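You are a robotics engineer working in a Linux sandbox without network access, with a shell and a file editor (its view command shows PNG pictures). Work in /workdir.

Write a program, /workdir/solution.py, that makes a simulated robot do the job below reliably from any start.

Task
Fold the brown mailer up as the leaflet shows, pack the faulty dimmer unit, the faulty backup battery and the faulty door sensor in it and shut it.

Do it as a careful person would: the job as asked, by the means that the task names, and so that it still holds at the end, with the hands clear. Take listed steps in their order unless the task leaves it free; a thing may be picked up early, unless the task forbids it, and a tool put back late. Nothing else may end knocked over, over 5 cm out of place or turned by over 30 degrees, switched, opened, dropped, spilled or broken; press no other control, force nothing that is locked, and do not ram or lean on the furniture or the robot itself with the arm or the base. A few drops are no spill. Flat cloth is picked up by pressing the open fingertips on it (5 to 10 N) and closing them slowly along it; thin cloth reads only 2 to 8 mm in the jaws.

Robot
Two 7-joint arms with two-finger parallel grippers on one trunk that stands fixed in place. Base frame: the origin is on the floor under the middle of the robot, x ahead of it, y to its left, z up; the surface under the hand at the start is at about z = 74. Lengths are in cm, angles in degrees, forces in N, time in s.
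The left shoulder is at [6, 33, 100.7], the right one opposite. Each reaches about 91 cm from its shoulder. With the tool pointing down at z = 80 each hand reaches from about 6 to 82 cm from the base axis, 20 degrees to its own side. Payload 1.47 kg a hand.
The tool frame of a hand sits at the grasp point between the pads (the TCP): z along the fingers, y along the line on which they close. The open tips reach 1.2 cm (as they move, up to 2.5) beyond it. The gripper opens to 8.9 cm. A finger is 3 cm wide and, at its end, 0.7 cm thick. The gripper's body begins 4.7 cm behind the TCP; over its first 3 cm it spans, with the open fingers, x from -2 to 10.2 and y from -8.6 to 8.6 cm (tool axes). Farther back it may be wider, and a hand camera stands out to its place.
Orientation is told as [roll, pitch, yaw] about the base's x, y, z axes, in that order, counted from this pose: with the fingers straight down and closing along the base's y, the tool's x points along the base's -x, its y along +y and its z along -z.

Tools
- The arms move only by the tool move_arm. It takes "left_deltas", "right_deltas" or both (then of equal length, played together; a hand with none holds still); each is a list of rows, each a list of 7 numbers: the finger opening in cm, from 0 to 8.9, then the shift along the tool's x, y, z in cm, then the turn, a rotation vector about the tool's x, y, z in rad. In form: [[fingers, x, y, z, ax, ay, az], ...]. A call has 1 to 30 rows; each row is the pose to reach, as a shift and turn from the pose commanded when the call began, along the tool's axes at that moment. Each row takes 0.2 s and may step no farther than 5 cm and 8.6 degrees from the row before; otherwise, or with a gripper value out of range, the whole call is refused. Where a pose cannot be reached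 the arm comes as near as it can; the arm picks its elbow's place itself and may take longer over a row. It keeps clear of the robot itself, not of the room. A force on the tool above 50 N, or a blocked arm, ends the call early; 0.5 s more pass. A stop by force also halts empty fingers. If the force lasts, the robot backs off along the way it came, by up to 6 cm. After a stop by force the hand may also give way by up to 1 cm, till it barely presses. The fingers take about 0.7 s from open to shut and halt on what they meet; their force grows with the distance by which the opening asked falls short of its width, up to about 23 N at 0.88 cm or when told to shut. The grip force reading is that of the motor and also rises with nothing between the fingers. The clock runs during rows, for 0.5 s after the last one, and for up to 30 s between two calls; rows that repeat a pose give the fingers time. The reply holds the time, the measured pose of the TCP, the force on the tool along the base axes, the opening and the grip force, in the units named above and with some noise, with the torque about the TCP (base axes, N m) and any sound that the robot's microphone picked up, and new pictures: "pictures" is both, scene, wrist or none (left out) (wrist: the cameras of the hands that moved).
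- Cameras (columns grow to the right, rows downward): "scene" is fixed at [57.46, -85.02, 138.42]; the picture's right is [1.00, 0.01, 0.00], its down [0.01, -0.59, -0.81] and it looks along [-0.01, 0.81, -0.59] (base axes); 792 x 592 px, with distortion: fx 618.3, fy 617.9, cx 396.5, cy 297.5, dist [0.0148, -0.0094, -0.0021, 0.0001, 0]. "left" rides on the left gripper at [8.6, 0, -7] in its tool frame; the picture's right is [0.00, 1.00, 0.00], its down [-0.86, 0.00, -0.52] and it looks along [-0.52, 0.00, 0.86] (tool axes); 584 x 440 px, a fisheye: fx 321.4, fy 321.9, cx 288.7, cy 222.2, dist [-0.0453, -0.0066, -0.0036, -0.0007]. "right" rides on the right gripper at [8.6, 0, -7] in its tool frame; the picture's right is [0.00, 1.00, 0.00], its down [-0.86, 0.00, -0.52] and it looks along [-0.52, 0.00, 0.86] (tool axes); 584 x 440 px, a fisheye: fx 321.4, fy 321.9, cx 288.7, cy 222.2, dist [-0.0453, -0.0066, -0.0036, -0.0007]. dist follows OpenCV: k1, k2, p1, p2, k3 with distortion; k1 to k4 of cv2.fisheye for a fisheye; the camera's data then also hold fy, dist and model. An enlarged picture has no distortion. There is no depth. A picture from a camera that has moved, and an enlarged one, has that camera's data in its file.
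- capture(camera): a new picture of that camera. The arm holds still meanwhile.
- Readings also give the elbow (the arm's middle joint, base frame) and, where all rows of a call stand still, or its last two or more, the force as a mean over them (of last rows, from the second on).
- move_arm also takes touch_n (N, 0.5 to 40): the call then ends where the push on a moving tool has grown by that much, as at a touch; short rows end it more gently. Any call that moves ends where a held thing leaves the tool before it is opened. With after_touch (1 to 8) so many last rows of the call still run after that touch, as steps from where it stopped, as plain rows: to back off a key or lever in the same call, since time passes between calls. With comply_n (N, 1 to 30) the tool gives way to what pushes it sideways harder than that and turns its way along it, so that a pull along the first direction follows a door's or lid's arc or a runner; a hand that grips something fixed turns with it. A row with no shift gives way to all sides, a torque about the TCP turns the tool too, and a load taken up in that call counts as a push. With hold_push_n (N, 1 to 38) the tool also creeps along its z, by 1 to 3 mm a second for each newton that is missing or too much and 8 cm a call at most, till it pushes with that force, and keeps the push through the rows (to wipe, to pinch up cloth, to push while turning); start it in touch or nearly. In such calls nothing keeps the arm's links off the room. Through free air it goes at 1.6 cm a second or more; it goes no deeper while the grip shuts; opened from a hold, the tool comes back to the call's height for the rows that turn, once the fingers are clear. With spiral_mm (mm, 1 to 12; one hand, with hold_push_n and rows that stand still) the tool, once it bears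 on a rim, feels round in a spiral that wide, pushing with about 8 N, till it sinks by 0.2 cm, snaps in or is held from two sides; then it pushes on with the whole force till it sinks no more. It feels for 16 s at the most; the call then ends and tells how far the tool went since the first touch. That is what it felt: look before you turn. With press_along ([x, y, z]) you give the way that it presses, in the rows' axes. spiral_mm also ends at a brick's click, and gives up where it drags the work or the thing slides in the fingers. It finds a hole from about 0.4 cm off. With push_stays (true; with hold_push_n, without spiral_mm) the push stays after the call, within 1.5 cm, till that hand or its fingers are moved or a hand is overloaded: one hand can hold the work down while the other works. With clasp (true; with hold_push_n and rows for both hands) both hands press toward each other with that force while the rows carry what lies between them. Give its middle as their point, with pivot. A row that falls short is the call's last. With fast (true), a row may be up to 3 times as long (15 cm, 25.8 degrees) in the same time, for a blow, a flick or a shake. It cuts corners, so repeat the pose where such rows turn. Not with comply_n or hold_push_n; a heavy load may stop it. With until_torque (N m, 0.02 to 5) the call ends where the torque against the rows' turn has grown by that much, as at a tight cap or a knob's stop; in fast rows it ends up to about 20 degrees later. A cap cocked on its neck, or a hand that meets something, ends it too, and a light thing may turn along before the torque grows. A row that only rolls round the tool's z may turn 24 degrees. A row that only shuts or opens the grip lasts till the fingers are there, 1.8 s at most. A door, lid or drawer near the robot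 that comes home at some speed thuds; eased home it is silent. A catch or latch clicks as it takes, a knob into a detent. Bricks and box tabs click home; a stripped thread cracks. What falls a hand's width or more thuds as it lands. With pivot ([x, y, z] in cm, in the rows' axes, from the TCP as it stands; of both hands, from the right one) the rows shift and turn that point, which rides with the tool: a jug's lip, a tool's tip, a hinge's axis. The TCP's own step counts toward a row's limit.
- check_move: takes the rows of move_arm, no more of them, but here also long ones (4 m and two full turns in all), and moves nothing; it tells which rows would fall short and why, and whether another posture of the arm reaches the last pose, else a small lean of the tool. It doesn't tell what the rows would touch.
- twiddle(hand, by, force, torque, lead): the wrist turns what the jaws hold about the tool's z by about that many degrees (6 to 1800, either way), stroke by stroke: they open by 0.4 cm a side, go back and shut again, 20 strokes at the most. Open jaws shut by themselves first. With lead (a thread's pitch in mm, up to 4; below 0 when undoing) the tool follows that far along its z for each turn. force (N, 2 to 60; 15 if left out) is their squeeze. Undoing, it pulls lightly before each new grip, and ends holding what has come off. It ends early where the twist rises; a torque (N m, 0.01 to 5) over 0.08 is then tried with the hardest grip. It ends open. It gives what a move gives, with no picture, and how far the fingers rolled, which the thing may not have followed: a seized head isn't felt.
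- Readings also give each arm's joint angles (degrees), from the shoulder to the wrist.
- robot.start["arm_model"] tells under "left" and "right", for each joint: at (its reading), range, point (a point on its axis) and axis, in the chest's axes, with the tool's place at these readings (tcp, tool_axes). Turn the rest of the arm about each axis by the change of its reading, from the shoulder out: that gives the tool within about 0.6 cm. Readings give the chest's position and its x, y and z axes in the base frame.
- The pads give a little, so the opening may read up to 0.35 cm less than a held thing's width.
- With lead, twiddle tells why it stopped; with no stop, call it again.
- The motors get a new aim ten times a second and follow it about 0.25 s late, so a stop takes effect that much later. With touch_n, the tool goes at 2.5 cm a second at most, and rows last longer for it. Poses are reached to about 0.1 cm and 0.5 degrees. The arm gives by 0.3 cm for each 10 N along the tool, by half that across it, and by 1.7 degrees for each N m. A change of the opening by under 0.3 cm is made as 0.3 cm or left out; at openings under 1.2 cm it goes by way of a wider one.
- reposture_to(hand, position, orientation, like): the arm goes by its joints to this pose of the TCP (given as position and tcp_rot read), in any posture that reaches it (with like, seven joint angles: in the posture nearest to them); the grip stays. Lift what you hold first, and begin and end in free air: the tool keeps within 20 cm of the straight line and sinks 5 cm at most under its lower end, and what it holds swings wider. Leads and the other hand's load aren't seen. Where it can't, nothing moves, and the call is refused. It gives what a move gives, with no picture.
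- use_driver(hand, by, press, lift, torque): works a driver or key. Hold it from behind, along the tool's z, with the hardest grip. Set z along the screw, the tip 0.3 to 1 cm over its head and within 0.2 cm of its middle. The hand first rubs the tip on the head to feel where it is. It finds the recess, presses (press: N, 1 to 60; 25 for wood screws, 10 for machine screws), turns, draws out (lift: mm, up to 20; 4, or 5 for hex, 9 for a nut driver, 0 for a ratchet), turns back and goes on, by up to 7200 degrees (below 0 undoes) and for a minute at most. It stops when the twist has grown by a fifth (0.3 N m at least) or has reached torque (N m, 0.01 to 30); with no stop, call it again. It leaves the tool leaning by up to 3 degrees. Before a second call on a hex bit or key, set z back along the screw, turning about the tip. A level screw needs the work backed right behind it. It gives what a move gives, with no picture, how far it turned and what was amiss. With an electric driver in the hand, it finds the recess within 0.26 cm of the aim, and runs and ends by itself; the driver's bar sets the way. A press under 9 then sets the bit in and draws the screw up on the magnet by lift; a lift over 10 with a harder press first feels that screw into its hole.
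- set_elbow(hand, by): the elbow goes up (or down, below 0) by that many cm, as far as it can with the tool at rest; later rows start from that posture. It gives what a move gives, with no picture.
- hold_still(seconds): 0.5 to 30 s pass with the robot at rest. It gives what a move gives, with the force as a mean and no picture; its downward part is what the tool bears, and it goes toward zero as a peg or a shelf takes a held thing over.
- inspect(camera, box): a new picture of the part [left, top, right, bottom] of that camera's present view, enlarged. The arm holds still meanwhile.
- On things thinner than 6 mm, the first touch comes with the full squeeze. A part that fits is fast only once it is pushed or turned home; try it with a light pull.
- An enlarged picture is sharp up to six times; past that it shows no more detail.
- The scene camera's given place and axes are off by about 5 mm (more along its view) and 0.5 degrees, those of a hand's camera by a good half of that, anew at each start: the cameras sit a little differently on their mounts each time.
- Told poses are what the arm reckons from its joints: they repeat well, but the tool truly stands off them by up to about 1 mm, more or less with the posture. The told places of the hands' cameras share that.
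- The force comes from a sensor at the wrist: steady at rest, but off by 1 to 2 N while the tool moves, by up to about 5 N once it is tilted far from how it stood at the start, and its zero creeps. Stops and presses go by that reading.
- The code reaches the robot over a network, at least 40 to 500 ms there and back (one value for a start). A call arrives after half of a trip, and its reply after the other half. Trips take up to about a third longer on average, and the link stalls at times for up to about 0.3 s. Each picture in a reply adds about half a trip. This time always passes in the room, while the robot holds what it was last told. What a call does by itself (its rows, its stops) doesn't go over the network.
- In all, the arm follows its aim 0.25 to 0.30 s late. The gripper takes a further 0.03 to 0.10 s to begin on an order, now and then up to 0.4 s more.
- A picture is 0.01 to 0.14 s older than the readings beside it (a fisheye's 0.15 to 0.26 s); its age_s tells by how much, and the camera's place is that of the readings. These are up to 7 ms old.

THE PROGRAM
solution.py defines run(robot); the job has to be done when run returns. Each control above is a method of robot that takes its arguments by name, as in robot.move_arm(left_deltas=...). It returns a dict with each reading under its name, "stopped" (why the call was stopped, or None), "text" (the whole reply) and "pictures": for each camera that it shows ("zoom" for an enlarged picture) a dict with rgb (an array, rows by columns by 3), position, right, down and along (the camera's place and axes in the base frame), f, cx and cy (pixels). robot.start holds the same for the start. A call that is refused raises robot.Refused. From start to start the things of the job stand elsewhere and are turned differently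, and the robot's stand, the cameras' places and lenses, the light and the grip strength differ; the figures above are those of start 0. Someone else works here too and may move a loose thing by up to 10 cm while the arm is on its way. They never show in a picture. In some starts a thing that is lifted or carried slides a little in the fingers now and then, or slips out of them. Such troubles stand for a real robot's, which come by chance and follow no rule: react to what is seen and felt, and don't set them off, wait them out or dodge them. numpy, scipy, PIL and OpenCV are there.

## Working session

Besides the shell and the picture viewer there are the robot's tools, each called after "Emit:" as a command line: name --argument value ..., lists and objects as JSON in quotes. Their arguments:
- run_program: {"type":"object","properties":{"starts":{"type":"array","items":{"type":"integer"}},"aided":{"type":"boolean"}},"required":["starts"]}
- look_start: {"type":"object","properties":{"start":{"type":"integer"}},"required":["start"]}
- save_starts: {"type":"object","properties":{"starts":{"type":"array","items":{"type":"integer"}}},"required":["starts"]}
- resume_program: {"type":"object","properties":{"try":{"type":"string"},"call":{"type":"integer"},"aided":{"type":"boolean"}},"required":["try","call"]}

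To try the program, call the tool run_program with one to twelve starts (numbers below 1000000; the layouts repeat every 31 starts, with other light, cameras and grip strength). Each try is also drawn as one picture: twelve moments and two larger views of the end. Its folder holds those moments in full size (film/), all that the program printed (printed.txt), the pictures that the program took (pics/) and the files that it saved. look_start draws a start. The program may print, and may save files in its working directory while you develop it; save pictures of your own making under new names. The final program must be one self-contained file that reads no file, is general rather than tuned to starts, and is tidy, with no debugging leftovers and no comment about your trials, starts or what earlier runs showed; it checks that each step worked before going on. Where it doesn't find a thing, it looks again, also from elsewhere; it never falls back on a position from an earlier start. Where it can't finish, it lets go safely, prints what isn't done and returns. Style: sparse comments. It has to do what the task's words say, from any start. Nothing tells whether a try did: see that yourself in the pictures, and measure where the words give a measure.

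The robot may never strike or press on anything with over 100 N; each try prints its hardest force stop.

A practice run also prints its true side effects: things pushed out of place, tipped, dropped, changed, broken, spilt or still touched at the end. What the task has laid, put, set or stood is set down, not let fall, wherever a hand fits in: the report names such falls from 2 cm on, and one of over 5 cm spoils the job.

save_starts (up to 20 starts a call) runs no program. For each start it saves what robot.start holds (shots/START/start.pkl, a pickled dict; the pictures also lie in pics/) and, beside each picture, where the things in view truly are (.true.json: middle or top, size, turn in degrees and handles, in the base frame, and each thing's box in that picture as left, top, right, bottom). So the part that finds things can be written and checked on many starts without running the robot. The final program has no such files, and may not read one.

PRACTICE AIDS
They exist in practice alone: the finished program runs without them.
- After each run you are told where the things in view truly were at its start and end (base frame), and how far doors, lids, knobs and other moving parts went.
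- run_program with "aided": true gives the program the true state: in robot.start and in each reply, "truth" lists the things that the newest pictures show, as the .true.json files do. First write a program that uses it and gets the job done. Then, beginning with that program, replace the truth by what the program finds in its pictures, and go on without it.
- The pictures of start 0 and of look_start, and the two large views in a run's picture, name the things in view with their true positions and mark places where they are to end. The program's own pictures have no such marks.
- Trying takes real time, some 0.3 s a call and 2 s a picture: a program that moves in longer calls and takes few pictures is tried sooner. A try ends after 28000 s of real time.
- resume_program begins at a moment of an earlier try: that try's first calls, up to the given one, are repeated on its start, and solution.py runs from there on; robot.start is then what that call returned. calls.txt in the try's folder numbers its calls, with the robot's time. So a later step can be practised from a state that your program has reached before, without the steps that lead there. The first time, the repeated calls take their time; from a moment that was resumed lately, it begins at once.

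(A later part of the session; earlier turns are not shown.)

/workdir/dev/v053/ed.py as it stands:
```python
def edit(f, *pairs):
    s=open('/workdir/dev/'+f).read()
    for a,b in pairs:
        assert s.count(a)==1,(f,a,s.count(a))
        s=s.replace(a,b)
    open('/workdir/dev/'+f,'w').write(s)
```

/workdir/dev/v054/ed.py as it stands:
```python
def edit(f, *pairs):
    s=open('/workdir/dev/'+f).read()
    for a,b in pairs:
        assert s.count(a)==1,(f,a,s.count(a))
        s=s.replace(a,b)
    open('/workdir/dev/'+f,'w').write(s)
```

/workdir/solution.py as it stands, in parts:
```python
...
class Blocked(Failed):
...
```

```bash
cd /workdir; sed -n 520,900p solution.py
```

```text
        super().__init__(robot)
        self.mounts, self.box, self.loose, self.items, self.seen = {}, {}, {}, {}, []
        self.edge, self.holder, self.rest, self.level = None, None, None, CARD

    @property
    def frame(self):
        return Frame(self.box['x'], self.box['y'], self.box['yaw'])

    def views(self, *cameras):
        self.wait(0.5)
        return [View(c, self.robot.capture(camera=c)['pictures'][c], self.mounts) for c in cameras or CAMERAS]

    def tour(self, stops):
        views = []
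        for x, y, spin in stops:
            self.go({h: Pose([x, -y * SIDE[h], TABLE + 27], downward(h, spin), 8.9) for h in HANDS})
            views += self.views(*HANDS)
        return views + self.views('scene')

    def survey(self):
        """Find the flat blank, and with it as a target the errors of the cameras' mounts; then the edge and the items."""
        stops = [(58, 26, 90), (62, 22, 180), (56, 20, 270)]
        views = [View(c, self.robot.start['pictures'][c], self.mounts) for c in CAMERAS]
        spread = {(c, k): (0.8, 0.5)[k // 3] if c == 'scene' else 0.35 for c in CAMERAS for k in range(6)}
        for h in HANDS:
            self.posture(h, Pose(self.station(h) + UP * 2, downward(h, 90), 8.9))
        for _ in range(3):
            views += self.tour(stops)
            _, rough = scan(MAILER, views[-5:], dict(x=60, y=0, yaw=0), grid(60, 0, 22, 30, 2), np.arange(0, 360, 6), 1.5)
            state, share = fit(MAILER, views, rough, dict(spread, x=2, y=2, yaw=5), (3.0, 2.0, 1.3, 0.8, 0.5, 0.4))
            if share > 0.55:
                self.mounts.update({k: state.pop(k) for k in spread})
                self.box, self.edge = state, table_edge(views)
                if self.edge is not None:
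                    for name in ITEMS:
                        self.find(name, views)
                    return
            views, stops = [], stops[::-1]
        raise Failed('the flat mailer was not found')

    def find(self, name, views, search=True):
        """Bring an item's place up to date; if these views do not show it, look from elsewhere."""
        places = grid(self.edge[0] + 25, 0, 25, 62, 0.3)
        for stop in ((55, 30, 90), (64, 26, 20), (58, 36, 200), (62, 20, 130), (58, 22, 270), None):
            seen = [(item, view) for view in views for item in [find_item(name, view, places)] if item]
            if seen:
                best = max(seen, key=lambda pair: pair[0]['share'] - np.linalg.norm(pair[1].place - spot(pair[0])) / 200)[0]
                agree = [view for item, view in seen if np.linalg.norm(spot(item) - spot(best)) < 1.5]
                self.items[name] = fit(ITEMS[name], agree, best, dict(x=1, y=1, yaw=10), (0.6, 0.4, 0.4))[0]
            if seen or not search:
                return self.items[name]
            if stop:
                for h in HANDS:
                    self.aside(h, downward(h, stop[2]))
                views = self.tour([(stop[0], stop[1] + 8 * bool(self.loose), stop[2])])
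        raise Failed(f'the {name} was not found')

    def hold(self, h):
        self.holder, self.rest = h, self.cmd[h]

    def expect(self, doubt, angles):
        self.box.update(angles)
        self.loose.update(dict.fromkeys(angles, doubt))

    def look(self):
        """Bring the mailer's place and its loose creases up to date."""
        spread = dict(self.loose, x=1, y=1, yaw=3)
        for shift in ((7, 0, 3), (-12, 0, 0), None):
            views = self.seen = self.views()
            state, share = fit(MAILER, views, self.box, spread)
            if share < 0.45:
                places, yaws = grid(state['x'], state['y'], 13.5, 13.5, 1.5), self.box['yaw'] + np.arange(-45, 46, 5)
                other = fit(MAILER, views, scan(MAILER, views, self.box, places, yaws, 1.2)[1], spread)
                state, share = other if other[1] > share + 0.08 else (state, share)
            if share > 0.25:
                self.box = state
                return self.frame
            idle = [h for h in HANDS if self.idle(h)]
            if shift and idle:
                self.go({h: self.cmd[h].moved(shift) for h in idle})
        raise Blocked('the mailer is lost from sight')

    def shows(self, angles):
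        """Whether the last look saw card where there would be some only with the creases at these other angles."""
        card = area = 0
        for view in self.seen:
            known = cv2.dilate(view.cover(MAILER, self.box)[BROWN], np.ones((7, 7)))
            extra = view.cover(MAILER, {**self.box, **angles})[BROWN] > known
            card, area = card + view.maps[BROWN][extra].sum(), area + extra.sum()
        return card > 0.4 * max(area, 150)


def spot(state):
    return np.array([state['x'], state['y'], TABLE])


def hand_for(state):
    return 'left' if state['y'] > 0 else 'right'


def in_reach(h, point):
    return np.linalg.norm(from_shoulder(h, point)[:2]) < REACH


def footprint(name, state, beyond=0.0, length=None):
    (long, wide, _), Q = SIZE[name], rot(UP, state['yaw'])[:2, :2]
    return np.array(oblong(0, 0, length or long, wide + 2 * beyond)) @ Q.T + spot(state)[:2]


def gap(a, b):
    """The distance between two convex outlines along the edge normal that parts them best."""
    normals = [unit(e[::-1] * [1, -1]) for corners in (a, b) for e in corners - np.roll(corners, 1, 0)]
    return max(max((a @ n).min() - (b @ n).max(), (b @ n).min() - (a @ n).max()) for n in normals)


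def room(A, name, outline, card=False):
    others = [footprint(k, state) for k, state in A.items.items() if k != name]
    others += [border[::4, :2] for _, border in MAILER.borders(A.box) if card]
    return min(gap(outline, other) for other in others)


def finger_room(A, name, state):
    return room(A, name, footprint(name, state, 1.6, 3.2))


def grasp(centre, along, width, lean, sideways=0.0):
    """Fingers across a thing whose underside has its middle at centre; the wrist leans along the thing and sideways."""
    R = orient(-UP - along * np.tan(np.radians(lean)) - np.cross(UP, along) * np.tan(np.radians(sideways)), along)
    return tip_pose(centre + UP * (0.3 + np.abs(R[2, :2]) @ [1.5, width / 2 + 0.7]), R, width)


def spin_for(state):
    return wrap(-SIDE[hand_for(state)] * state['yaw'] - 115, 180) + 115


def take(A, name, lean):
    """Grip an item across its width where it lies now. Gives the hand and its pose."""
    width = SIZE[name][1]

    def grip(item):
        along, away = downward(hand_for(item), spin_for(item))[:, 0], from_shoulder(hand_for(item), spot(item)) * [1, 1, 0]
        c, s = -unit(away) @ along, -unit(away) @ np.cross(UP, along)
        stretch = max(0, np.linalg.norm(away) - REACH) / 0.43 / (8 * c * c + s * s)
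        pose = grasp(spot(item), along, width, np.clip(lean + 8 * c * stretch, -30, 30), np.clip(s * stretch, -14, 14))
        return pose.width(width + np.clip(2 * finger_room(A, name, item) - 0.4, 1.0, 3.0))
    for _ in range(8):
        item = A.items[name]
        h = hand_for(item)
        A.enter(h, grip(item).up(8))
        pose = grip(A.find(name, A.views(h)))
        if np.linalg.norm(pose.up(8).p - A.cmd[h].p) > 2 or np.abs(pose.R - A.cmd[h].R).max() > 0.3:
            continue
        A.go({h: pose.up(2.6)})
        if not A.go({h: pose}, cm=0.5, touch_n=8) and A.measured(h).p[2] < pose.p[2] + 0.35:
            A.go({h: [pose.width(0)] * 4})
            if abs(A.measured(h).w - width) < 0.35:
                return h, pose.width(0)
        release(A, h, pose.w, 8)
        A.find(name, A.views(h))
    raise Failed(f'the {name} could not be gripped')


def release(A, h, w, rise):
    free = A.cmd[h].width(w)
    A.go({h: [free] * 4 + [free.up(rise)]})


def swung(pose, turn, shift):
    """Waypoints that turn a pose about the upright while they shift it."""
    return [pose.turned(pose.p, UP, turn * t).moved(shift * t) for t in np.linspace(0, 1, int(abs(turn) / 45) + 2)[1:]]


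def is_aside(A, name, state):
    corners = footprint(name, state)
    return (np.abs(corners[:, 1]).min() > 36.5 and abs(state['y']) < 52 and 4 < state['x'] - A.edge[0] < 30
            and in_reach(hand_for(state), spot(state)) and finger_room(A, name, state) > 1.5)


def set_aside(A, name):
    h, grip = take(A, name, 0)
    item, s = A.items[name], SIDE[h]
    places = [dict(x=A.edge[0] + dx, y=-s * y, yaw=90) for y in (43, 50) for dx in range(9, 27, 2)]
    place = max(places, key=lambda p: is_aside(A, name, p) + min(4.5, room(A, name, footprint(name, p), True)))
    way = swung(grip.up(2.5), -s * (90 - spin_for(item)), spot(place) - spot(item))
    if not A.go({h: [grip.up(2.5)] + way + [way[-1].up(-1.5)]}, carrying=True):
        A.go({h: way[-1].up(-2.6)}, cm=0.4, touch_n=4, carrying=True)
    release(A, h, SIZE[name][1] + 2.5, 9)
    A.find(name, A.views(h, 'scene'))


def clear_table(A):
    """Move the items that lie in the way of the folding, or out of reach, to the sides."""
    for _ in range(10):
        waiting = [name for name in ITEMS if not is_aside(A, name, A.items[name])]
        if not waiting:
            return
        name = max(waiting, key=lambda k: min(1.5, finger_room(A, k, A.items[k])) + abs(A.items[k]['y']) / 100)
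        if finger_room(A, name, A.items[name]) < 0:
            name = min(set(ITEMS) - {name}, key=lambda k: np.linalg.norm(spot(A.items[k]) - spot(A.items[name])))
        A.aside(OTHER[hand_for(A.items[name])])
        set_aside(A, name)
    raise Failed('the items could not be cleared aside')


def plan_slide(F, goal):
    """Two inner corners of the outline in which fingers cage the blank, and the frames to lead it through."""
    turn, edge, best = wrap(goal.yaw - F.yaw), goal.o[0] - JUT, (-np.inf, None, None)
    if abs(turn) < 12 and 0.2 + 0.17 * abs(turn) < (F.o - goal.o) @ goal.V < 5 and abs(F.o[1] - goal.o[1]) < 2.3:
        return {h: (18 * SIDE[h], 6.9) for h in HANDS}, [Frame(goal.o[0] - 0.35, F.o[1], F.yaw + turn)]
    for (u, v), s, flip in itertools.product(((13.7, 7.35), (7.95, 24.3)), (1, -1), (1, -1)):
        corners = dict(zip(HANDS[::flip], ((u * s, v), (-13.7 * s, -7.35))))
        wrists = lambda G: {h: G.at(u - 2.5 * np.sign(u), v, 0) for h, (u, v) in corners.items()}
        on_table = lambda G: {h for h in HANDS if G.at(*corners[h], 0)[0] + 1.5 * abs(G.V[0]) > edge + 0.7}

        def station(yaw):
            G = Frame(0, goal.o[1] - 5 * cs(yaw)[0], yaw)
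            best = edge + max(JUT + 7.5 - 5 * G.V[0], *(1.2 - G.at(*corner, 0)[0] for corner in corners.values()))
            away = [from_shoulder(h, wrist) for h, wrist in wrists(G).items()]
            return Frame(min(best, *(np.sqrt(max(0, (REACH - 0.1) ** 2 - y * y)) - x for x, y, _ in away)), G.o[1], yaw)
        way, borne = [], set(HANDS)
        for G in [F] + [station(F.yaw + a) for a in np.linspace(0, np.clip(turn, -100, 100), int(min(abs(turn), 100) / 4) + 2)]:
            at, stands = wrists(G), on_table(G)
            fingers_clear = stands == borne if G is F else stands <= borne and edge + 9.5 < G.at(0, 5, 0)[0] < edge + 21
            if not (fingers_clear and all(in_reach(h, at[h]) for h in HANDS) and at['left'][1] - at['right'][1] > 11):
                break
            way, borne = way + [G], stands
        if len(way) > 1 and abs(way[-1].yaw - F.yaw) + 3 * np.linalg.norm(way[-1].o - F.o) > 7:
            best = max(best, (abs(way[-1].yaw - F.yaw) - v / 10, corners, way[1:]), key=lambda plan: plan[0])
    return best[1:]


def slide_blank(A, F, corners, way):
    """One finger of each open hand stands in a corner, with its pad and its side to the card; the other hovers."""
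    stand = {}
    for h, (u, v) in corners.items():
        half = (way[-1].yaw - F.yaw) / 2
        spin = wrap(-SIDE[h] * (F.yaw + half + 90) - 170, 180) + 170 + SIDE[h] * half
        R = rot(F.V, 4.5 * np.sign(u)) @ downward(h, spin)
        stand[h] = tip_pose(F.at(u, v, -0.12), R, 8.9, 0, 4.45 * np.sign(u * R[:, 1] @ F.U))
        A.aside(h, R)
    A.go({h: stand[h].up(12) for h in HANDS})
    G = A.look()
    if np.linalg.norm(G.o - F.o) > 1.5 or abs(wrap(G.yaw - F.yaw)) > 5:
        return

    def at(H, clear=0.0):
        return {h: stand[h].moved(F.R @ [*np.sign(corners[h]), 0] * clear).turned(F.o, UP, H.yaw - F.yaw).moved(H.o - F.o)
                for h in HANDS}
    A.go({h: pose.up(2.2) for h, pose in at(G, 0.4).items()})
    if not A.go({h: pose.up(0.4) for h, pose in at(G, 0.4).items()}, cm=0.4, touch_n=5):
        A.go({h: [at(G, 0.4)[h]] * 2 + [at(G)[h]] for h in HANDS})
        A.go({h: [at(H)[h] for H in way] for h in HANDS}, cm=1.2, deg=3)
        A.go(at(way[-1], 0.4))
        A.box.update(x=way[-1].o[0], y=way[-1].o[1], yaw=wrap(way[-1].yaw))
    A.go({h: [A.cmd[h].up(1.5), A.cmd[h].up(12)] for h in HANDS})


def draw_blank(A, F):
    """Drag a blank whose corners are out of reach, or over the edge, by a fingertip on one of its panels."""
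    h, shift = hand_for(A.box), 8 * unit([A.edge[0] + 17, 0, TABLE] - F.at(0, 5, 0))
    panels = [F.at(u, v, CARD) for u, v in ((0, 15), (0, -4), (12, 0), (-12, 0))]
    pose = tip_pose(max(panels, key=lambda p: p @ shift), downward(h, 180))
    A.enter(h, pose.up(8))
    A.press(h, pose, 12)
    A.go({h: A.cmd[h].moved(shift)}, cm=0.6)
    A.go({h: A.cmd[h].up(10)})


def place_blank(A):
    """Slide the blank square to the table's edge, with its front wall jutting over."""
    goal = Frame(A.edge[0] + JUT - 2 * A.edge[1], -2, -90 - np.degrees(A.edge[1]))
    for _ in range(10):
        clear_table(A)
        for h in HANDS:
            A.aside(h)
        F = A.look()
        for name in ITEMS:
            A.find(name, A.seen, search=False)
        if all(is_aside(A, name, A.items[name]) for name in ITEMS):
            if abs(wrap(goal.yaw - F.yaw)) < 1.5 and abs((F.o - goal.o) @ goal.V) < 0.35 and abs(F.o[1] - goal.o[1]) < 3:
                return F
            corners, way = plan_slide(F, goal)
            slide_blank(A, F, corners, way) if way else draw_blank(A, F)
    raise Failed('the blank could not be laid at the edge')


def both(part, angle):
    return {f'{h} {part}': angle for h in HANDS}


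def lid_push(F, angle, r, u, yaw, pitch):
    """The right fingertips bear on the lid, r from the back wall's crease, when that wall stands at this angle."""
    c, s = cs(angle)
    n = UP * c - F.V * s
    R = orient((-F.U * cs(yaw)[0] - F.V * cs(yaw)[1]) * cs(pitch)[0] - UP * cs(pitch)[1], UP)
    return touching(F.at(u, 5.41, 0.15) + (F.V * c + UP * s) * r - n * 0.15, R, n)


def under_lid(F, u):
    return lid_push(F, 33, 11.5, u, 0, 7)


SWEEP = [(40, 11.5, 7.5, 3, 5), (50, 11.5, 7.5, 6, 5), (60, 11.5, 7.5, 10, 5), (75, 11.5, 7.5, 13, 5), (90, 11.5, 7.5, 15, 5),
         (105, 11, 7, 18, 10), (120, 10, 6.5, 20, 20), (132, 8.5, 5.5, 15, 35), (138, 7.2, 4.5, 10, 45), (141, 6.3, 4, 5, 50)]


def raise_back(A):
    """Rock the blank over the table's edge, reach under the lid, and break the back wall's crease."""
    F = place_blank(A)
    R = F.hand(0, -30, [0, -1, 0])
    lever, base = (tip_pose(F.at(0, v, CARD), R, 8.9, 1.5, 0) for v in (-11.5, -1.5))
    A.enter('left', lever.up(10))
    A.enter('right', under_lid(F, 22).up(6))
    if np.linalg.norm(A.look().o - F.o) > 0.8:
        return False
    A.go({'left': lever.up(0.5), 'right': under_lid(F, 17)})
    A.go({'left': lever.up(-2.5)}, cm=0.4)
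    A.go({'right': under_lid(F, 7.5)}, cm=2)
    A.go({'left': [lever.up(k) for k in (-2, -1.5, -1, -0.5, 0, 5)]}, cm=2)
    A.go({'left': [base.up(4), base.up(3), base.up(2)]})
    A.press('left', base, 16)
    A.go({'right': [lid_push(F, *k) for k in SWEEP[:6] + SWEEP[4::-1]]}, cm=1.8)
    A.go({'left': [base.up(2), base.up(10)]})
    A.aside('left')
    A.expect(8, {'back': 40})
    A.expect(3, {'lid': 0})
    A.look()
    if A.box['back'] > 28 and not A.shows({'back': 0}):
        return True
    A.box['back'] = 0
    return False


def overfold_back(A):
    """Hold a side flap down and fold the back wall so far that it springs back to upright."""
    flap = lambda F: tip_pose(F.at(-18.5, 0, CARD), F.hand(-25, 0, [-1, 0, 0]), 8.9, 1.5, 0)
    A.enter('left', flap(A.frame).up(8))
    if A.idle('right'):
        A.enter('right', under_lid(A.frame, 22).up(6))
        A.go({'right': [under_lid(A.frame, u) for u in (17, 7.5)]}, cm=3)
    A.press('left', flap(A.look()), 30)
    F = A.look()
    flat = lid_push(F, *SWEEP[-1]).up(-2.6)
    A.go({'right': [lid_push(F, *k) for k in SWEEP[1:]] + [flat.up(k) for k in (2, 1.5, 1, 0.5, 0)]}, cm=1.5)
    for _ in range(3):
        short = A.measured('right').p[2] - flat.p[2]
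        if short > 0.1 and A.force('right')[2] < 32:
            A.go({'right': [A.cmd['right'].up(-min(short, 0.5))] * 3})
    A.wait(8)
    A.go({'right': [lid_push(F, *k) for k in SWEEP[:2:-1]] + [lid_push(F, 75, 11.5, 18, 5, 0)]}, cm=1.8)
    A.go({'left': A.cmd['left'].up(8)})
    A.aside('right')
    A.expect(6, {'back': 96})
    A.expect(20, both('back ear', -41))
    A.look()
    return A.box['back'] > 91


def wall_grip(F, h, angle=90, w=0.0, over=3.8):
    """The front wall's edge, raised to that angle, lies on the front finger's pad."""
    s, lean = SIDE[h], min(28, 90 - angle)
    R = rot(F.U, lean) @ F.hand(20 * s * (1 - lean / 28), 0, [s, 0, 0])
    edge = F.at(6.2 * s, -5.41 - 7.2 * cs(angle)[0], 0.15 + 7.2 * cs(angle)[1])
    inward = rot(F.U, lean) @ F.V
    return tip_pose(edge + inward * (w / 2 - 0.15 * min(w, 1)), R, w).back(-over)


def raise_front(A):
    """The right hand holds the base down; the left lifts the jutting front wall and keeps hold of it."""
    F = A.frame
    base = tip_pose(F.at(4, -0.5, CARD), F.hand(30, 0, [1, 0, 0]), 0.0, 1.5, 0)
    A.enter('right', base.back(9).moved(-F.V * 5))
    A.go({'right': [base.back(6).moved(-F.V * 2), base.back(3)]})
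    A.press('right', base, 20)
    F = A.look()
    start = wall_grip(F, 'left', 0, 8.9, 2.4).moved(-F.V * 2.6)
    A.enter('left', start.up(9))
    way = [wall_grip(F, 'left', a, 8.9 - max(0, a - 30) / 12, 2.4 + max(0, a - 50) / 20) for a in range(0, 79, 6)]
    A.go({'left': [start, start.moved(F.V * 1.8)] + way}, cm=2)
    A.go({'left': [wall_grip(F, 'left', 78, w) for w in (4, 3, 2, 1, 0, 0, 0)]})
    A.go({'right': [base.up(1), base.back(10)]})
```

```bash
cd /workdir; sed -n 900,1310p solution.py
```

```text
    A.go({'right': [base.up(1), base.back(10)]})
    A.aside('right')
    if not grips(A, 'left', CARD):
        return False
    A.go({'left': [wall_grip(F, 'left', a) for a in (81, 84, 87, 90)]})
    A.hold('left')
    A.expect(3, {'front': 90})
    A.look()
    return True


def grips(A, h, thickness):
    return 0.5 * thickness < A.measured(h).w < thickness + 0.35


def let_go(A, h, w=4.0):
    at = A.cmd[h].width(w)
    A.holder = None if A.holder == h else A.holder
    A.go({h: [at, at, at, at.back(8)]}, cm=3)
    A.aside(h)


def bring(A, y=0.0):
    """The holding hand slides the box to where both hands can work on it."""
    F, x = A.frame, np.clip(A.edge[0] + 11, 54, 60)
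    if np.hypot(x - F.o[0], y - F.o[1]) > 2 or abs(wrap(F.yaw + 90)) > 5:
        A.go({A.holder: A.cmd[A.holder].turned(F.o, UP, -90 - F.yaw).moved([x - F.o[0], y - F.o[1], 0])}, cm=1, deg=3)
        A.box.update(x=x, y=y, yaw=-90)
        A.hold(A.holder)
        A.look()


def hold_front(A, h):
    """Take the front wall over from the other hand, or catch it where it has sprung back to."""
    if A.holder and not grips(A, A.holder, CARD):
        let_go(A, A.holder)
    if A.holder == h:
        return True
    if not A.holder:
        A.expect(15, {'front': 65})
        A.look()
    F, angle = A.frame, 90 if A.holder else np.clip(A.box['front'], 50, 90)
    wide = wall_grip(F, h, angle, 0.0).width(3.0 if A.holder else 6.0)
    A.enter(h, wide.back(7))
    if A.go({h: wide}, cm=0.5, touch_n=10):
        return False
    A.go({h: [wide.width(0)] * 4})
    if not grips(A, h, CARD):
        return False
    let_go(A, A.holder) if A.holder else A.go({h: [wall_grip(F, h, a) for a in np.linspace(angle, 90, 8)]})
    A.hold(h)
    A.expect(3, {'front': 90})
    A.look()
    return True


def ears(A, h):
    """Fold both ears of one side well past square."""
    insist(A, hold_front, OTHER[h])
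    bring(A)
    F, s = A.frame, SIDE[h]

    def finger(u, v, z, lean, toward, spin):
        heading = lambda deg: F.U * s * cs(deg)[0] - F.V * cs(deg)[1]
        return tip_pose(F.at(u * s, v, z), orient(-heading(toward) * cs(lean)[1] - UP * cs(lean)[0], heading(spin)))
    back = [finger(*k) for k in (
        (11.0, 13.0, 2.6, 45, 0, 0), (11.0, 9.5, 2.6, 45, 0, 0), (12.2, 7.6, 2.6, 45, 0, 0), (12.5, 6.0, 2.6, 45, 15, 20),
        (12.3, 4.5, 2.6, 40, 30, 45), (11.7, 3.4, 2.6, 32, 45, 65), (10.7, 2.6, 2.6, 26, 60, 78), (9.5, 2.0, 2.6, 23, 70, 78),
        (8.2, 1.8, 2.4, 23, 75, 78), (6.9, 2.0, 2.2, 23, 78, 78), (5.8, 2.6, 2.2, 23, 78, 78))]
    front = [finger(*k, 15, 0, 0) for k in (
        (16.8, 0, 3.2), (16.8, -8.6, 3.2), (12.2, -8.6, 3.2), (12.4, -6.0, 3.2), (12.2, -4.3, 3.2), (11.6, -3.2, 3.2),
        (10.6, -2.5, 3.2), (9.4, -2.2, 3.4), (8.2, -2.1, 3.8), (6.9, -2.3, 4.3), (5.7, -2.9, 4.6))]
    A.enter(h, back[0].moved(F.U * s * 10 + UP * 3))
    for way in (back, front):
        A.go({h: way}, cm=3)
        A.wait(3)
        A.go({h: way[:5:-1] + [way[6].moved(F.U * s * 3)]})
    A.go({h: front[0].up(3)})
    A.expect(4, {f'{h} front ear': 92, f'{h} back ear': 87, 'back': 85})
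    A.look()
    folded = not any([A.shows({f'{h} {part}': angle}) for part, angle in (('front ear', 0), ('back ear', 0), ('back ear', -40))])
    A.aside(h)
    return folded


def nudge_back(A, h):
    """Press the back wall upright again, so that a side wall fits between it and the front wall."""
    F, s = A.look(), SIDE[h]
    if A.box['back'] > 85.5:
        return True
    at = lambda u, v: tip_pose(F.at(u * s, v, 13.0), F.hand(45 * s, 0, [s, 0, 0]))
    A.enter(h, at(21, 11.5))
    A.go({h: at(12, 11.5)})
    A.go({h: at(12, 7.55)}, cm=1.0)
    A.wait(2)
    A.go({h: [at(12, 9), at(21, 9)]})
    A.aside(h)
    A.expect(4, {'back': 88})
    A.look()
    return A.box['back'] > 84


def side_wall(A, h):
    """Tip the box so that a finger gets under the side flap, roll that over the ears, and rock its tabs into their slots."""
    s, other = SIDE[h], OTHER[h]
    second = f'{other} outer' in A.box
    insist(A, hold_side if second else hold_front, other)
    F, tabs = A.frame, 4 if second else 2

    def finger(a, z, lean, w, y):
        """The leading finger's point y from its pad (toward its back) goes to (a, z)."""
        R = F.hand(lean * s, 0, [0, -1, 0])
        inward = -np.sign(R[:, 1] @ F.U * s)
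        return tip_pose(F.at(a * s, -1.6, z), R, w, 0, inward * (w / 2 + y))

    def lift(angle, rise=0.0):
        c, k = cs(angle)
        lean, w = 35 - 10 * angle / 90, np.clip((angle - 30) / 6, 0, 8.9)
        if angle < 60:
            return finger(8.83 + 15.2 * c, 15.2 * k + rise, lean, w, 1.3).back(-2.4)
        return finger(8.98 + 12.9 * c, 12.9 * k, lean, w, 0.7)

    def roll(angle):
        c, k = cs(angle)
        lean = min(30, (180 - angle) / 2)
        w = min(8.9, 2 * 5.3 * cs((180 - angle) / 2)[1] + 1.6)
        return finger(8.83 - 0.85 * angle / 180 - 5.3 * k, 7.45 + 0.3 * k + 5.3 * c, lean, w, 0.7 * (angle < 90))
    tilted = lambda deg: A.rest.turned(F.at(-8.83 * s, 0, 0), F.V, -s * deg)
    A.enter(h, lift(0, 3.2).moved(F.U * s * 2.5 + UP * 6))
    A.go({other: tilted(6), h: lift(0, 3.2).moved(F.U * s * 2.5)}, cm=2, deg=2)
    A.go({h: [lift(0, 3.2), lift(15), lift(20), lift(25), lift(30)], other: [tilted(k) for k in (6, 6, 4, 2, 0)]}, cm=1)
    A.go({h: [lift(a) for a in range(35, 91, 5)]})
    A.go({h: [roll(a) for a in range(10, 91, 10)]})
    A.go({h: [roll(a) for a in range(100, 151, 10)]})
    pinch = tip_pose(F.at(8.485 * s, -1.6, 1.8), F.hand(0, 0, [0, -1, 0]), 0.0)
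    rocked = lambda deg, w=0: pinch.turned(F.at(8.485 * s, 0, 1.8), F.V, s * deg).width(w)
    A.go({h: [roll(155), roll(160)]})
    A.go({h: [tip_pose(F.at(7.6 * s, -1.6, 1.8), pinch.R, 3.0), tip_pose(F.at(7.8 * s, -1.6, 1.8), pinch.R, 2.4)]})
    A.go({h: [pinch.moved(-F.U * s * 0.3)] * 4})
    if A.measured(h).w < 2 * CARD:
        return False
    for more in (1.0, 1.2, 1.4, 1.4, 1.6):
        A.go({h: [rocked(k * more) for k in (2, 4, 6, 8, 8, 6, 3, 0, 0)]})
        if not grips(A, h, 3.3 * CARD):
            # The tabs have stuck on the floor; a fresh grip lets the inner wall rise over them.
            A.go({h: [rocked(-3, A.measured(h).w + 0.5)] * 3 + [rocked(-3)] * 3})
            continue
        A.go({h: [rocked(k * more).up(-0.3) for k in (-2, -4, -6, -6)]})
        A.go({h: [pinch.up(-0.3)] * 2})
        if A.clicks >= tabs:
            break
    else:
        return False
    A.box.update({f'{h} outer': 90, f'{h} top': 80, f'{h} inner': 100, f'{h} front ear': 90, f'{h} back ear': 90})
    for part in ('front ear', 'back ear'):
        A.loose.pop(f'{h} {part}', None)
    let_go(A, other)
    A.hold(h)
    if second:
        let_go(A, h)
    A.look()
    if any(A.shows({f'{h} outer': a, f'{h} top': a, f'{h} inner': a}) for a in (45, 70)):
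        raise Failed(f'the {h} side wall has not latched')
    return True


def hold_side(A, h):
    """Steady the box by one of its side walls."""
    if A.holder and not grips(A, A.holder, 3.3 * CARD):
        let_go(A, A.holder)
        A.look()
    if A.holder == h:
        return True
    F, s = A.frame, SIDE[h]
    wide = tip_pose(F.at(8.5 * s, -1.3, 4.2), F.hand(0, -24, [0, -1, 0]), 1.0).width(3.2)
    A.enter(h, wide.back(7))
    if A.go({h: wide}, cm=0.5, touch_n=10):
        return False
    A.go({h: [wide.width(0)] * 4})
    if not grips(A, h, 3.3 * CARD):
        return False
    if A.holder:
        let_go(A, A.holder, 3.2)
    A.hold(h)
    A.look()
    return True


def withdraw(A, h):
    """Set down what the hand still carries, let go, and take the hand clear."""
    if A.cmd[h].w == 0 and 3.5 < A.measured(h).w < 5:
        A.go({h: A.cmd[h].up(TABLE + 2 - A.cmd[h].p[2])}, cm=0.5, touch_n=4, carrying=True)
    if not A.idle(h):
        let_go(A, h, min(8.9, A.measured(h).w + 2.2))


def describe(step, *arguments):
    return ' '.join([step.__name__.replace('_', ' '), *arguments])


def insist(A, step, *arguments):
    """Do a step till its own check holds; between tries the free hands withdraw and the box is looked at again."""
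    for _ in range(3):
        trouble = 'its check failed'
        try:
            if step(A, *arguments):
                return
        except Blocked as block:
            trouble = block
        print(f'Setback at {describe(step, *arguments)}: {trouble}.')
        for h in HANDS:
            if h != A.holder:
                withdraw(A, h)
                A.aside(h)
        if A.holder:
            A.go({A.holder: A.rest})
        A.look()
    raise Failed(f'{describe(step, *arguments)}: {trouble}')


LAYING = {'battery': (0, 10, 0, 0.3), 'sensor': (0, 10, 0, 0.3), 'dimmer': (52, 17, 7, 0.6)}


def in_hand(A, h, name, grip):
    """How far the item lies from where it was gripped, in the hand's axes, by the last look."""
    picture, now = dict(A.seen[CAMERAS.index(h)].lens), A.measured(h)
    Q = grip.R @ now.R.T
    picture.update({k: Q @ picture[k] for k in ('right', 'down', 'along')}, position=grip.p + Q @ (picture['position'] - now.p))
    state, share = fit(ITEMS[name], [View(h, picture, A.mounts)], A.items[name], dict(x=0.5, y=0.5, z=0.5, yaw=3))
    return grip.R.T @ (spot(state) + UP * min(state['z'], 0) - spot(A.items[name])) * (share > 0.4)


def packing_poses(A, h, name, slid=(0, 0, 0)):
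    """The hand's poses on the pile, over the rim and beside the box. The dimmer is so long that it has to lie aslant."""
    F, s, width = A.frame, SIDE[h], SIZE[name][1]
    aslant, lean, tilt, v = LAYING[name]
    along = -F.V * cs(aslant)[0] - F.U * s * cs(aslant)[1]
    front, centre = np.cross(UP, along) * s, F.at(0, v, A.level)
    put = grasp(centre, along, width, lean).turned(centre + front * width / 2, np.cross(UP, front), tilt).width(0)
    put = put.moved(-put.R @ slid)
    over = put.up(9.5 - A.level).moved(-F.V * 1.2)
    return put, over, over.moved(F.U * s * 19)


def lower_in(A, h, name, grip, way):
    """Set the held item down on the pile, by feel. Gives the height of its underside, or None if it has slipped."""
    for _ in range(2):
        A.look()
        put, over, beside = packing_poses(A, h, name, in_hand(A, h, name, grip))
        if A.go({h: [beside, over, put.up(7.9 - A.level).moved(-A.frame.V * 0.3)]}, carrying=True):
            return None
        for newtons in (4, 7):
            stop = A.go({h: [put.up(1), put.up(max(CARD - A.level, -1.8) - 0.9)]}, cm=0.5, touch_n=newtons, carrying=True)
            high = A.measured(h).p[2] - put.p[2]
            if 'left the tool' in stop or A.measured(h).w < SIZE[name][1] - 1:
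                return None
            if high < 1:
                break
        if high < 2.2:
            return A.level + high
        if A.go({h: [over, beside, way[-1]]}, carrying=True):
            return None
    if not A.go({h: way[::-1]}, carrying=True):
        raise Blocked(f'the {name} does not go into the box')


def lies_inside(A, h, name):
    view, places = A.views(h)[0], grid(A.box['x'], A.box['y'], 5, 8, 0.3)
    # Everything is dark in the box's shade, so there black is what is neither card nor green.
    view.maps[BLACK] *= (1 - view.maps[BROWN]) * (1 - view.maps[GREEN])
    return any(find_item(name, view, places, z) for z in {A.level, CARD})


def pack(A, name):
    (_, width, thick), (aslant, lean, _, _) = SIZE[name], LAYING[name]
    h, grip = take(A, name, lean)
    beside = packing_poses(A, h, name)[2]
    shift = (beside.p + A.frame.U * SIDE[h] * 10 - grip.p) * [1, 1, 0]
    way = [grip.up(2.5), *swung(grip.up(2.5), -SIDE[h] * (aslant - spin_for(A.items[name])), shift), beside.up(-6.6)]
    level = None if A.go({h: way}, carrying=True) else lower_in(A, h, name, grip, way)
    _, over, beside = (pose.width(width + 0.8) for pose in packing_poses(A, h, name))
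    release(A, h, over.w, np.clip(over.p[2] - A.cmd[h].p[2], 0, 8 if level is None else 4))
    if np.linalg.norm((A.cmd[h].p - over.p)[:2]) > 20:
        A.enter(h, beside)
    A.go({h: over})
    inside = lies_inside(A, h, name)
    A.go({h: beside.up(1)})
    A.aside(h)
    A.look()
    if level is None and not inside:
        A.find(name, A.seen)
        return False
    A.level += thick
    return True


def tuck(A, h):
    """Crease the tuck flap."""
    insist(A, hold_side, OTHER[h])
    bring(A)
    F, s, first = A.frame, SIDE[h], A.box.get('tuck', 0)
    hinge = F.at(0, 5.41, 17.92)
    grip = tip_pose(hinge + F.U * s * 4.7 + UP * 3.6, orient(-F.U * s * cs(20)[0] - UP * cs(20)[1], -UP))
    at = lambda deg, w=0: grip.turned(hinge, F.U, deg).width(w)
    A.enter(h, at(first, 5).back(8))
    A.go({h: [at(first, 5)] * 3 + [at(first)] * 4}, cm=3)
    if not grips(A, h, CARD):
        return False
    A.go({h: [at(k) for k in np.linspace(first, 112, 15)[1:]]})
    A.go({h: [at(k) for k in range(104, 55, -8)] + [at(56, 4)] * 3 + [at(56, 4).back(9)]})
    A.aside(h)
    A.expect(8, {'tuck': 55})
    A.look()
    if A.shows({'tuck': 0}):
        A.box['tuck'] = 10
    return A.box['tuck'] > 42


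def wing(A, h):
    """Roll a wing of the lid far inward between the open fingers, so that it springs back to square."""
    insist(A, hold_side, OTHER[h])
    F, s = A.frame, SIDE[h]

    def roll(angle):
        c, k = cs(angle)
        w = max(4.5 * k + 0.3 + 0.6 * (angle < 115), 3.0 * (angle < 90))
        R = orient(-F.U * s, UP)
        corner = F.at((7.71 + 4.5 * c + 0.15 * k) * s, 5.41 - 4.5 * k + 0.15 * c + 1.2 * max(c, 0), 11.6)
        return tip_pose(corner + F.V * w / 2, R, w)
    start = roll(0).moved(F.V * 2)
    A.enter(h, start.back(8))
    A.go({h: [start] + [roll(a) for a in range(0, 91, 15)]}, cm=3)
    A.go({h: [roll(a) for a in range(100, 161, 10)] + [roll(162)] * 2})
    A.wait(4)
    A.go({h: [roll(a) for a in range(150, 79, -14)] + [roll(80).back(9)]})
    A.aside(h)
    A.expect(5, {f'{h} wing': 94})
    A.look()
    return not any([A.shows({f'{h} wing': angle}) for angle in (0, 45)])


def shut(A, h):
    """Curl the tuck flap under with one finger while the other brings the lid down, then press the lid home."""
    if A.middle == 0:
        insist(A, hold_side, h)
        bring(A, -14 * SIDE[h])
        A.middle = -14 * SIDE[h]
        let_go(A, h, 3.2)
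        A.aside(OTHER[h])
    F, s = A.look(), SIDE[h]
    flat = lambda v, z: F.V * v + UP * z

    def jaws(lid, bend, lean, slack=0.0):
        """One fingertip on the lid and the other on the tuck flap."""
        (c, k), (C, K) = cs(lid), cs(lid + bend)
        corner, down = F.at(0, 5.41, 7.45) + flat(-k, c) * 10.47, flat(cs(lean)[1], -cs(lean)[0])
        across = flat(cs(lean)[0], cs(lean)[1])
        on_tuck = corner + flat(-K, C) * min(4.8, corner[2] - TABLE - 8.1) + flat(C, K) * 0.15
        outer = flat(c, k)
        w = max((0.15 + (corner - on_tuck) @ outer) / (across @ outer), (corner - on_tuck) @ across + 0.15) + slack
        return tip_pose(on_tuck + across * w / 2, orient(down, F.U * s), w)

    def press(lid, r, w, lean):
        c, k = cs(lid)
        R = orient(flat(cs(lean)[1], -cs(lean)[0]), F.U * s)
        return tip_pose(F.at(0, 5.41, 7.45) + flat(-k, c) * r + flat(c, k) * 0.15 - flat(*cs(lean)) * w / 2, R, w)
    start = jaws(0, 45, -12, 1.5)
    A.enter(h, start.up(4).moved(F.U * s * 3))
    if np.linalg.norm(A.look().o - F.o) > 1.5:
        return False
    A.go({h: [start.up(3), start] + [jaws(0, b, -12, 1.0) for b in range(55, 106, 10)] + [jaws(2, 113, -12, 0.3)]}, cm=3)
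    A.go({h: [jaws(a, 115, a / 2 - 12) for a in range(6, 49, 6)]})
    A.go({h: [jaws(a, 115, a / 2 - 12) for a in (52, 56, 60, 64, 66)]})
    A.go({h: [press(66 + 1.2 * k, 6.0, min(8.9, 5.0 + 0.4 * k), 21 - 2.1 * k) for k in range(1, 11)]})
    A.go({h: [press(a, 6, 8.9, 0) for a in range(80, 97, 2)]})
    A.wait(8)
    A.go({h: [A.cmd[h].up(k) for k in (0.3, 0.6, 1, 2, 6)]})
    A.aside(h)
    A.expect(0.1, {'lid': 90, 'tuck': 90})
    A.look()
    if any([A.shows({'lid': lid, 'tuck': bend}) for lid, bend in ((0, 55), (30, 55), (55, 55), (72, 90), (81, 90))]):
        raise Failed('the lid does not stay shut')
    return True


STEPS = [(raise_back,), (overfold_back,), (raise_front,), (ears, 'right'), (ears, 'left'), (nudge_back, 'left'),
         (side_wall, 'left'), (side_wall, 'right'), (pack, 'battery'), (pack, 'sensor'), (pack, 'dimmer'),
         (tuck, 'right'), (wing, 'right'), (wing, 'left'), (shut, 'right')]


def retire(A):
    for h in HANDS:
        try:
            A.settle(h)
            withdraw(A, h)
        except (Failed, A.robot.Refused) as trouble:
            print(f'The {h} hand could not be taken clear: {trouble}')


def run(robot):
    A, left = Cell(robot), list(STEPS)
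    try:
        A.survey()
        while left:
            insist(A, *left[0])
            del left[0]
    except (Failed, robot.Refused) as trouble:
        retire(A)
        print(f'Stopped: {trouble}. Not done:', ', '.join(describe(*step) for step in left))
```

```bash
cd /workdir; PYTHONPATH=dev python3 - <<'E'
from ed import edit
edit('f2.py',("(72, 90), (81, 90))","(72, 90), (77, 90))"),
 ("        raise Blocked(f'the {name} does not go into the box')\n","        raise Blocked(f'the {name} does not go into the box')\n    return None\n"))
E
cat dev/lastlook.py; bash dev/final.sh; grep -n "77, 90" solution.py; grep -n -A2 "does not go into" solution.py
```

```text
# replays survey + the final lid look on a run's pictures: lastlook.py RUNGLOB
import glob, json, sys, numpy as np, cv2
from PIL import Image
from multiprocessing import Pool
S={}; exec(open('/workdir/solution.py').read(),S)
def pic(f):
    j=json.load(open(f)); j['rgb']=np.array(Image.open(f[:-4]+'png').convert('RGB')); return j
def setup(d):
    fs=[f for f in sorted(glob.glob(d+'/pics/*.json')) if 'true' not in f]
    cam=lambda f:f.split('_')[-1][:-5]
    A=S['Cell'].__new__(S['Cell']); A.mounts={}; A.loose={}; A.idle=lambda h:False
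    views=[S['View'](cam(f),pic(f),A.mounts) for f in fs[:10]]
    spread={(c,k):(0.8,0.5)[k//3] if c=='scene' else 0.35 for c in S['CAMERAS'] for k in range(6)}
    _,rough=S['scan'](S['MAILER'],views[-5:],dict(x=60,y=0,yaw=0),S['grid'](60,0,22,30,2),np.arange(0,360,6),1.5)
    st,sh=S['fit'](S['MAILER'],views,rough,dict(spread,x=2,y=2,yaw=5),(3.0,2.0,1.3,0.8,0.5,0.4))
    A.mounts.update({k:st[k] for k in spread}); A.edge=S['table_edge'](views)
    return A,fs,lambda l:[S['View'](cam(f),pic(f),A.mounts) for f in l]
def ratio(A,angles):
    r=[]
    for v in A.seen:
        known=cv2.dilate(v.cover(S['MAILER'],A.box)[0],np.ones((7,7))); extra=v.cover(S['MAILER'],{**A.box,**angles})[0]>known
        r.append((v.maps[0][extra].sum(),extra.sum()))
    r=np.array(r); return f'{r[:,0].sum()/max(150,r[:,1].sum()):.2f}({r[:,1].sum():.0f})'
def one(d):
    A,fs,V=setup(d); b=S['both']
    A.box=dict(x=np.clip(A.edge[0]+11,54,60)-1,y=-14,yaw=-90,back=90,front=90,lid=90,tuck=90,**b('outer',90),**b('top',80),**b('inner',100),**b('front ear',90),**b('back ear',90),**b('wing',94))
    A.loose={'back':4,'front':3,'lid':0.1,'tuck':0.1,**b('wing',5)}
    A.views=lambda:V(fs[-3:]); A.look()
    return d.split('/')[-1]+' '+' '.join(f'{k}={A.box[k]:.1f}' for k in ('x','y','yaw','back','lid','tuck'))+' | '+' '.join(f"{ratio(A,{'lid':l,'tuck':t})}" for l,t in ((0,55),(30,55),(55,55),(72,90),(81,90)))
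if __name__=='__main__':
    with Pool(4) as P: print(*P.map(one,[d for d in sorted(glob.glob(sys.argv[1])) if '9004' not in d]),sep='\n')
1281:    if any([A.shows({'lid': lid, 'tuck': bend}) for lid, bend in ((0, 55), (30, 55), (55, 55), (72, 90), (77, 90))]):
1163:        raise Blocked(f'the {name} does not go into the box')
1164-    return None
1165-
```

```bash
cd /workdir; sed -i 's/(81,90)))$/(77,90)))/' dev/lastlook.py; ls runs | tail -5; timeout 500 python3 dev/lastlook.py 'runs/05[34]*'
```

```text
054_start5027
054_start6023
054_start7016
054_start8010
054_start9004
053_start400 x=52.9 y=-14.0 yaw=-89.7 back=90.9 lid=90.0 tuck=90.0 | 0.00(7981) 0.01(6345) 0.00(6135) 0.00(819) 0.00(321)
053_start401 x=53.0 y=-14.1 yaw=-90.7 back=91.3 lid=90.0 tuck=90.0 | 0.00(6779) 0.01(6014) 0.00(4945) 0.00(522) 0.00(198)
053_start402 x=53.0 y=-14.0 yaw=-89.9 back=91.0 lid=90.0 tuck=90.0 | 0.00(8048) 0.00(7141) 0.00(6509) 0.00(976) 0.00(384)
053_start405 x=52.9 y=-14.0 yaw=-90.3 back=91.2 lid=90.0 tuck=90.0 | 0.01(8286) 0.01(6742) 0.00(5440) 0.00(758) 0.00(278)
053_start409 x=53.0 y=-14.1 yaw=-90.2 back=91.1 lid=90.0 tuck=90.0 | 0.00(10672) 0.01(6903) 0.00(5303) 0.00(673) 0.00(256)
053_start410 x=59.1 y=-13.9 yaw=-90.3 back=91.4 lid=90.0 tuck=90.0 | 0.00(8134) 0.00(5521) 0.00(4998) 0.00(886) 0.00(357)
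053_start411 x=52.8 y=-14.0 yaw=-90.3 back=91.0 lid=90.0 tuck=90.0 | 0.00(7432) 0.01(6248) 0.00(5853) 0.00(829) 0.00(336)
053_start416 x=55.3 y=-14.0 yaw=-90.8 back=91.5 lid=90.0 tuck=90.0 | 0.00(10887) 0.00(7227) 0.00(6579) 0.00(1070) 0.00(311)
053_start419 x=53.0 y=-14.1 yaw=-89.8 back=91.4 lid=90.0 tuck=90.0 | 0.00(7514) 0.01(5340) 0.00(4141) 0.00(519) 0.00(212)
053_start421 x=55.0 y=-14.1 yaw=-89.9 back=91.4 lid=90.0 tuck=90.0 | 0.00(13048) 0.00(7433) 0.00(6068) 0.00(931) 0.00(257)
053_start429 x=53.1 y=-14.2 yaw=-90.6 back=91.4 lid=90.0 tuck=90.0 | 0.00(8040) 0.00(6496) 0.00(5321) 0.00(804) 0.00(282)
053_start430 x=52.9 y=-13.9 yaw=-89.6 back=91.1 lid=90.0 tuck=90.0 | 0.00(9198) 0.01(6219) 0.00(4890) 0.00(621) 0.00(247)
054_start10028 x=52.9 y=-13.9 yaw=-89.0 back=91.3 lid=90.0 tuck=90.0 | 0.00(6571) 0.01(5215) 0.00(4295) 0.00(509) 0.00(200)
054_start1023 x=53.0 y=-14.1 yaw=-90.4 back=91.3 lid=90.0 tuck=90.0 | 0.00(10035) 0.01(7527) 0.00(6512) 0.00(902) 0.00(286)
054_start11022 x=53.1 y=-14.0 yaw=-90.3 back=91.2 lid=90.0 tuck=90.0 | 0.00(7356) 0.01(5196) 0.00(4994) 0.00(495) 0.00(202)
054_start12016 x=52.8 y=-14.0 yaw=-90.2 back=90.8 lid=90.0 tuck=90.0 | 0.00(7961) 0.01(7142) 0.00(6402) 0.00(935) 0.00(357)
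054_start2016 x=52.9 y=-14.1 yaw=-90.1 back=90.9 lid=90.0 tuck=90.0 | 0.00(8076) 0.01(6185) 0.00(5257) 0.00(616) 0.00(218)
054_start3010 x=53.1 y=-14.0 yaw=-90.3 back=91.1 lid=90.0 tuck=90.0 | 0.01(8287) 0.01(7246) 0.00(6709) 0.00(1055) 0.00(414)
054_start4003 x=53.0 y=-14.0 yaw=-90.2 back=91.2 lid=90.0 tuck=90.0 | 0.00(9677) 0.01(6829) 0.00(5915) 0.00(611) 0.00(208)
054_start5027 x=52.9 y=-14.0 yaw=-90.6 back=91.0 lid=90.0 tuck=90.0 | 0.00(8038) 0.01(6524) 0.00(5436) 0.00(766) 0.00(258)
054_start6023 x=53.2 y=-14.0 yaw=-90.1 back=91.2 lid=90.0 tuck=90.0 | 0.00(11313) 0.00(7317) 0.00(6007) 0.00(761) 0.00(274)
054_start7016 x=53.1 y=-14.1 yaw=-90.2 back=91.8 lid=90.0 tuck=90.0 | 0.00(8627) 0.00(6476) 0.00(5223) 0.00(631) 0.00(213)
054_start8010 x=55.1 y=-13.9 yaw=-89.4 back=91.2 lid=90.0 tuck=90.0 | 0.00(9338) 0.00(6894) 0.00(6089) 0.00(1018) 0.00(322)
```

```bash
cd /workdir; mkdir -p dev/v055; cp solution.py dev/v055/; cp dev/{lib,see,cell,s0,f1,f2,main}.py dev/v055/
```

```text
(no output)
```

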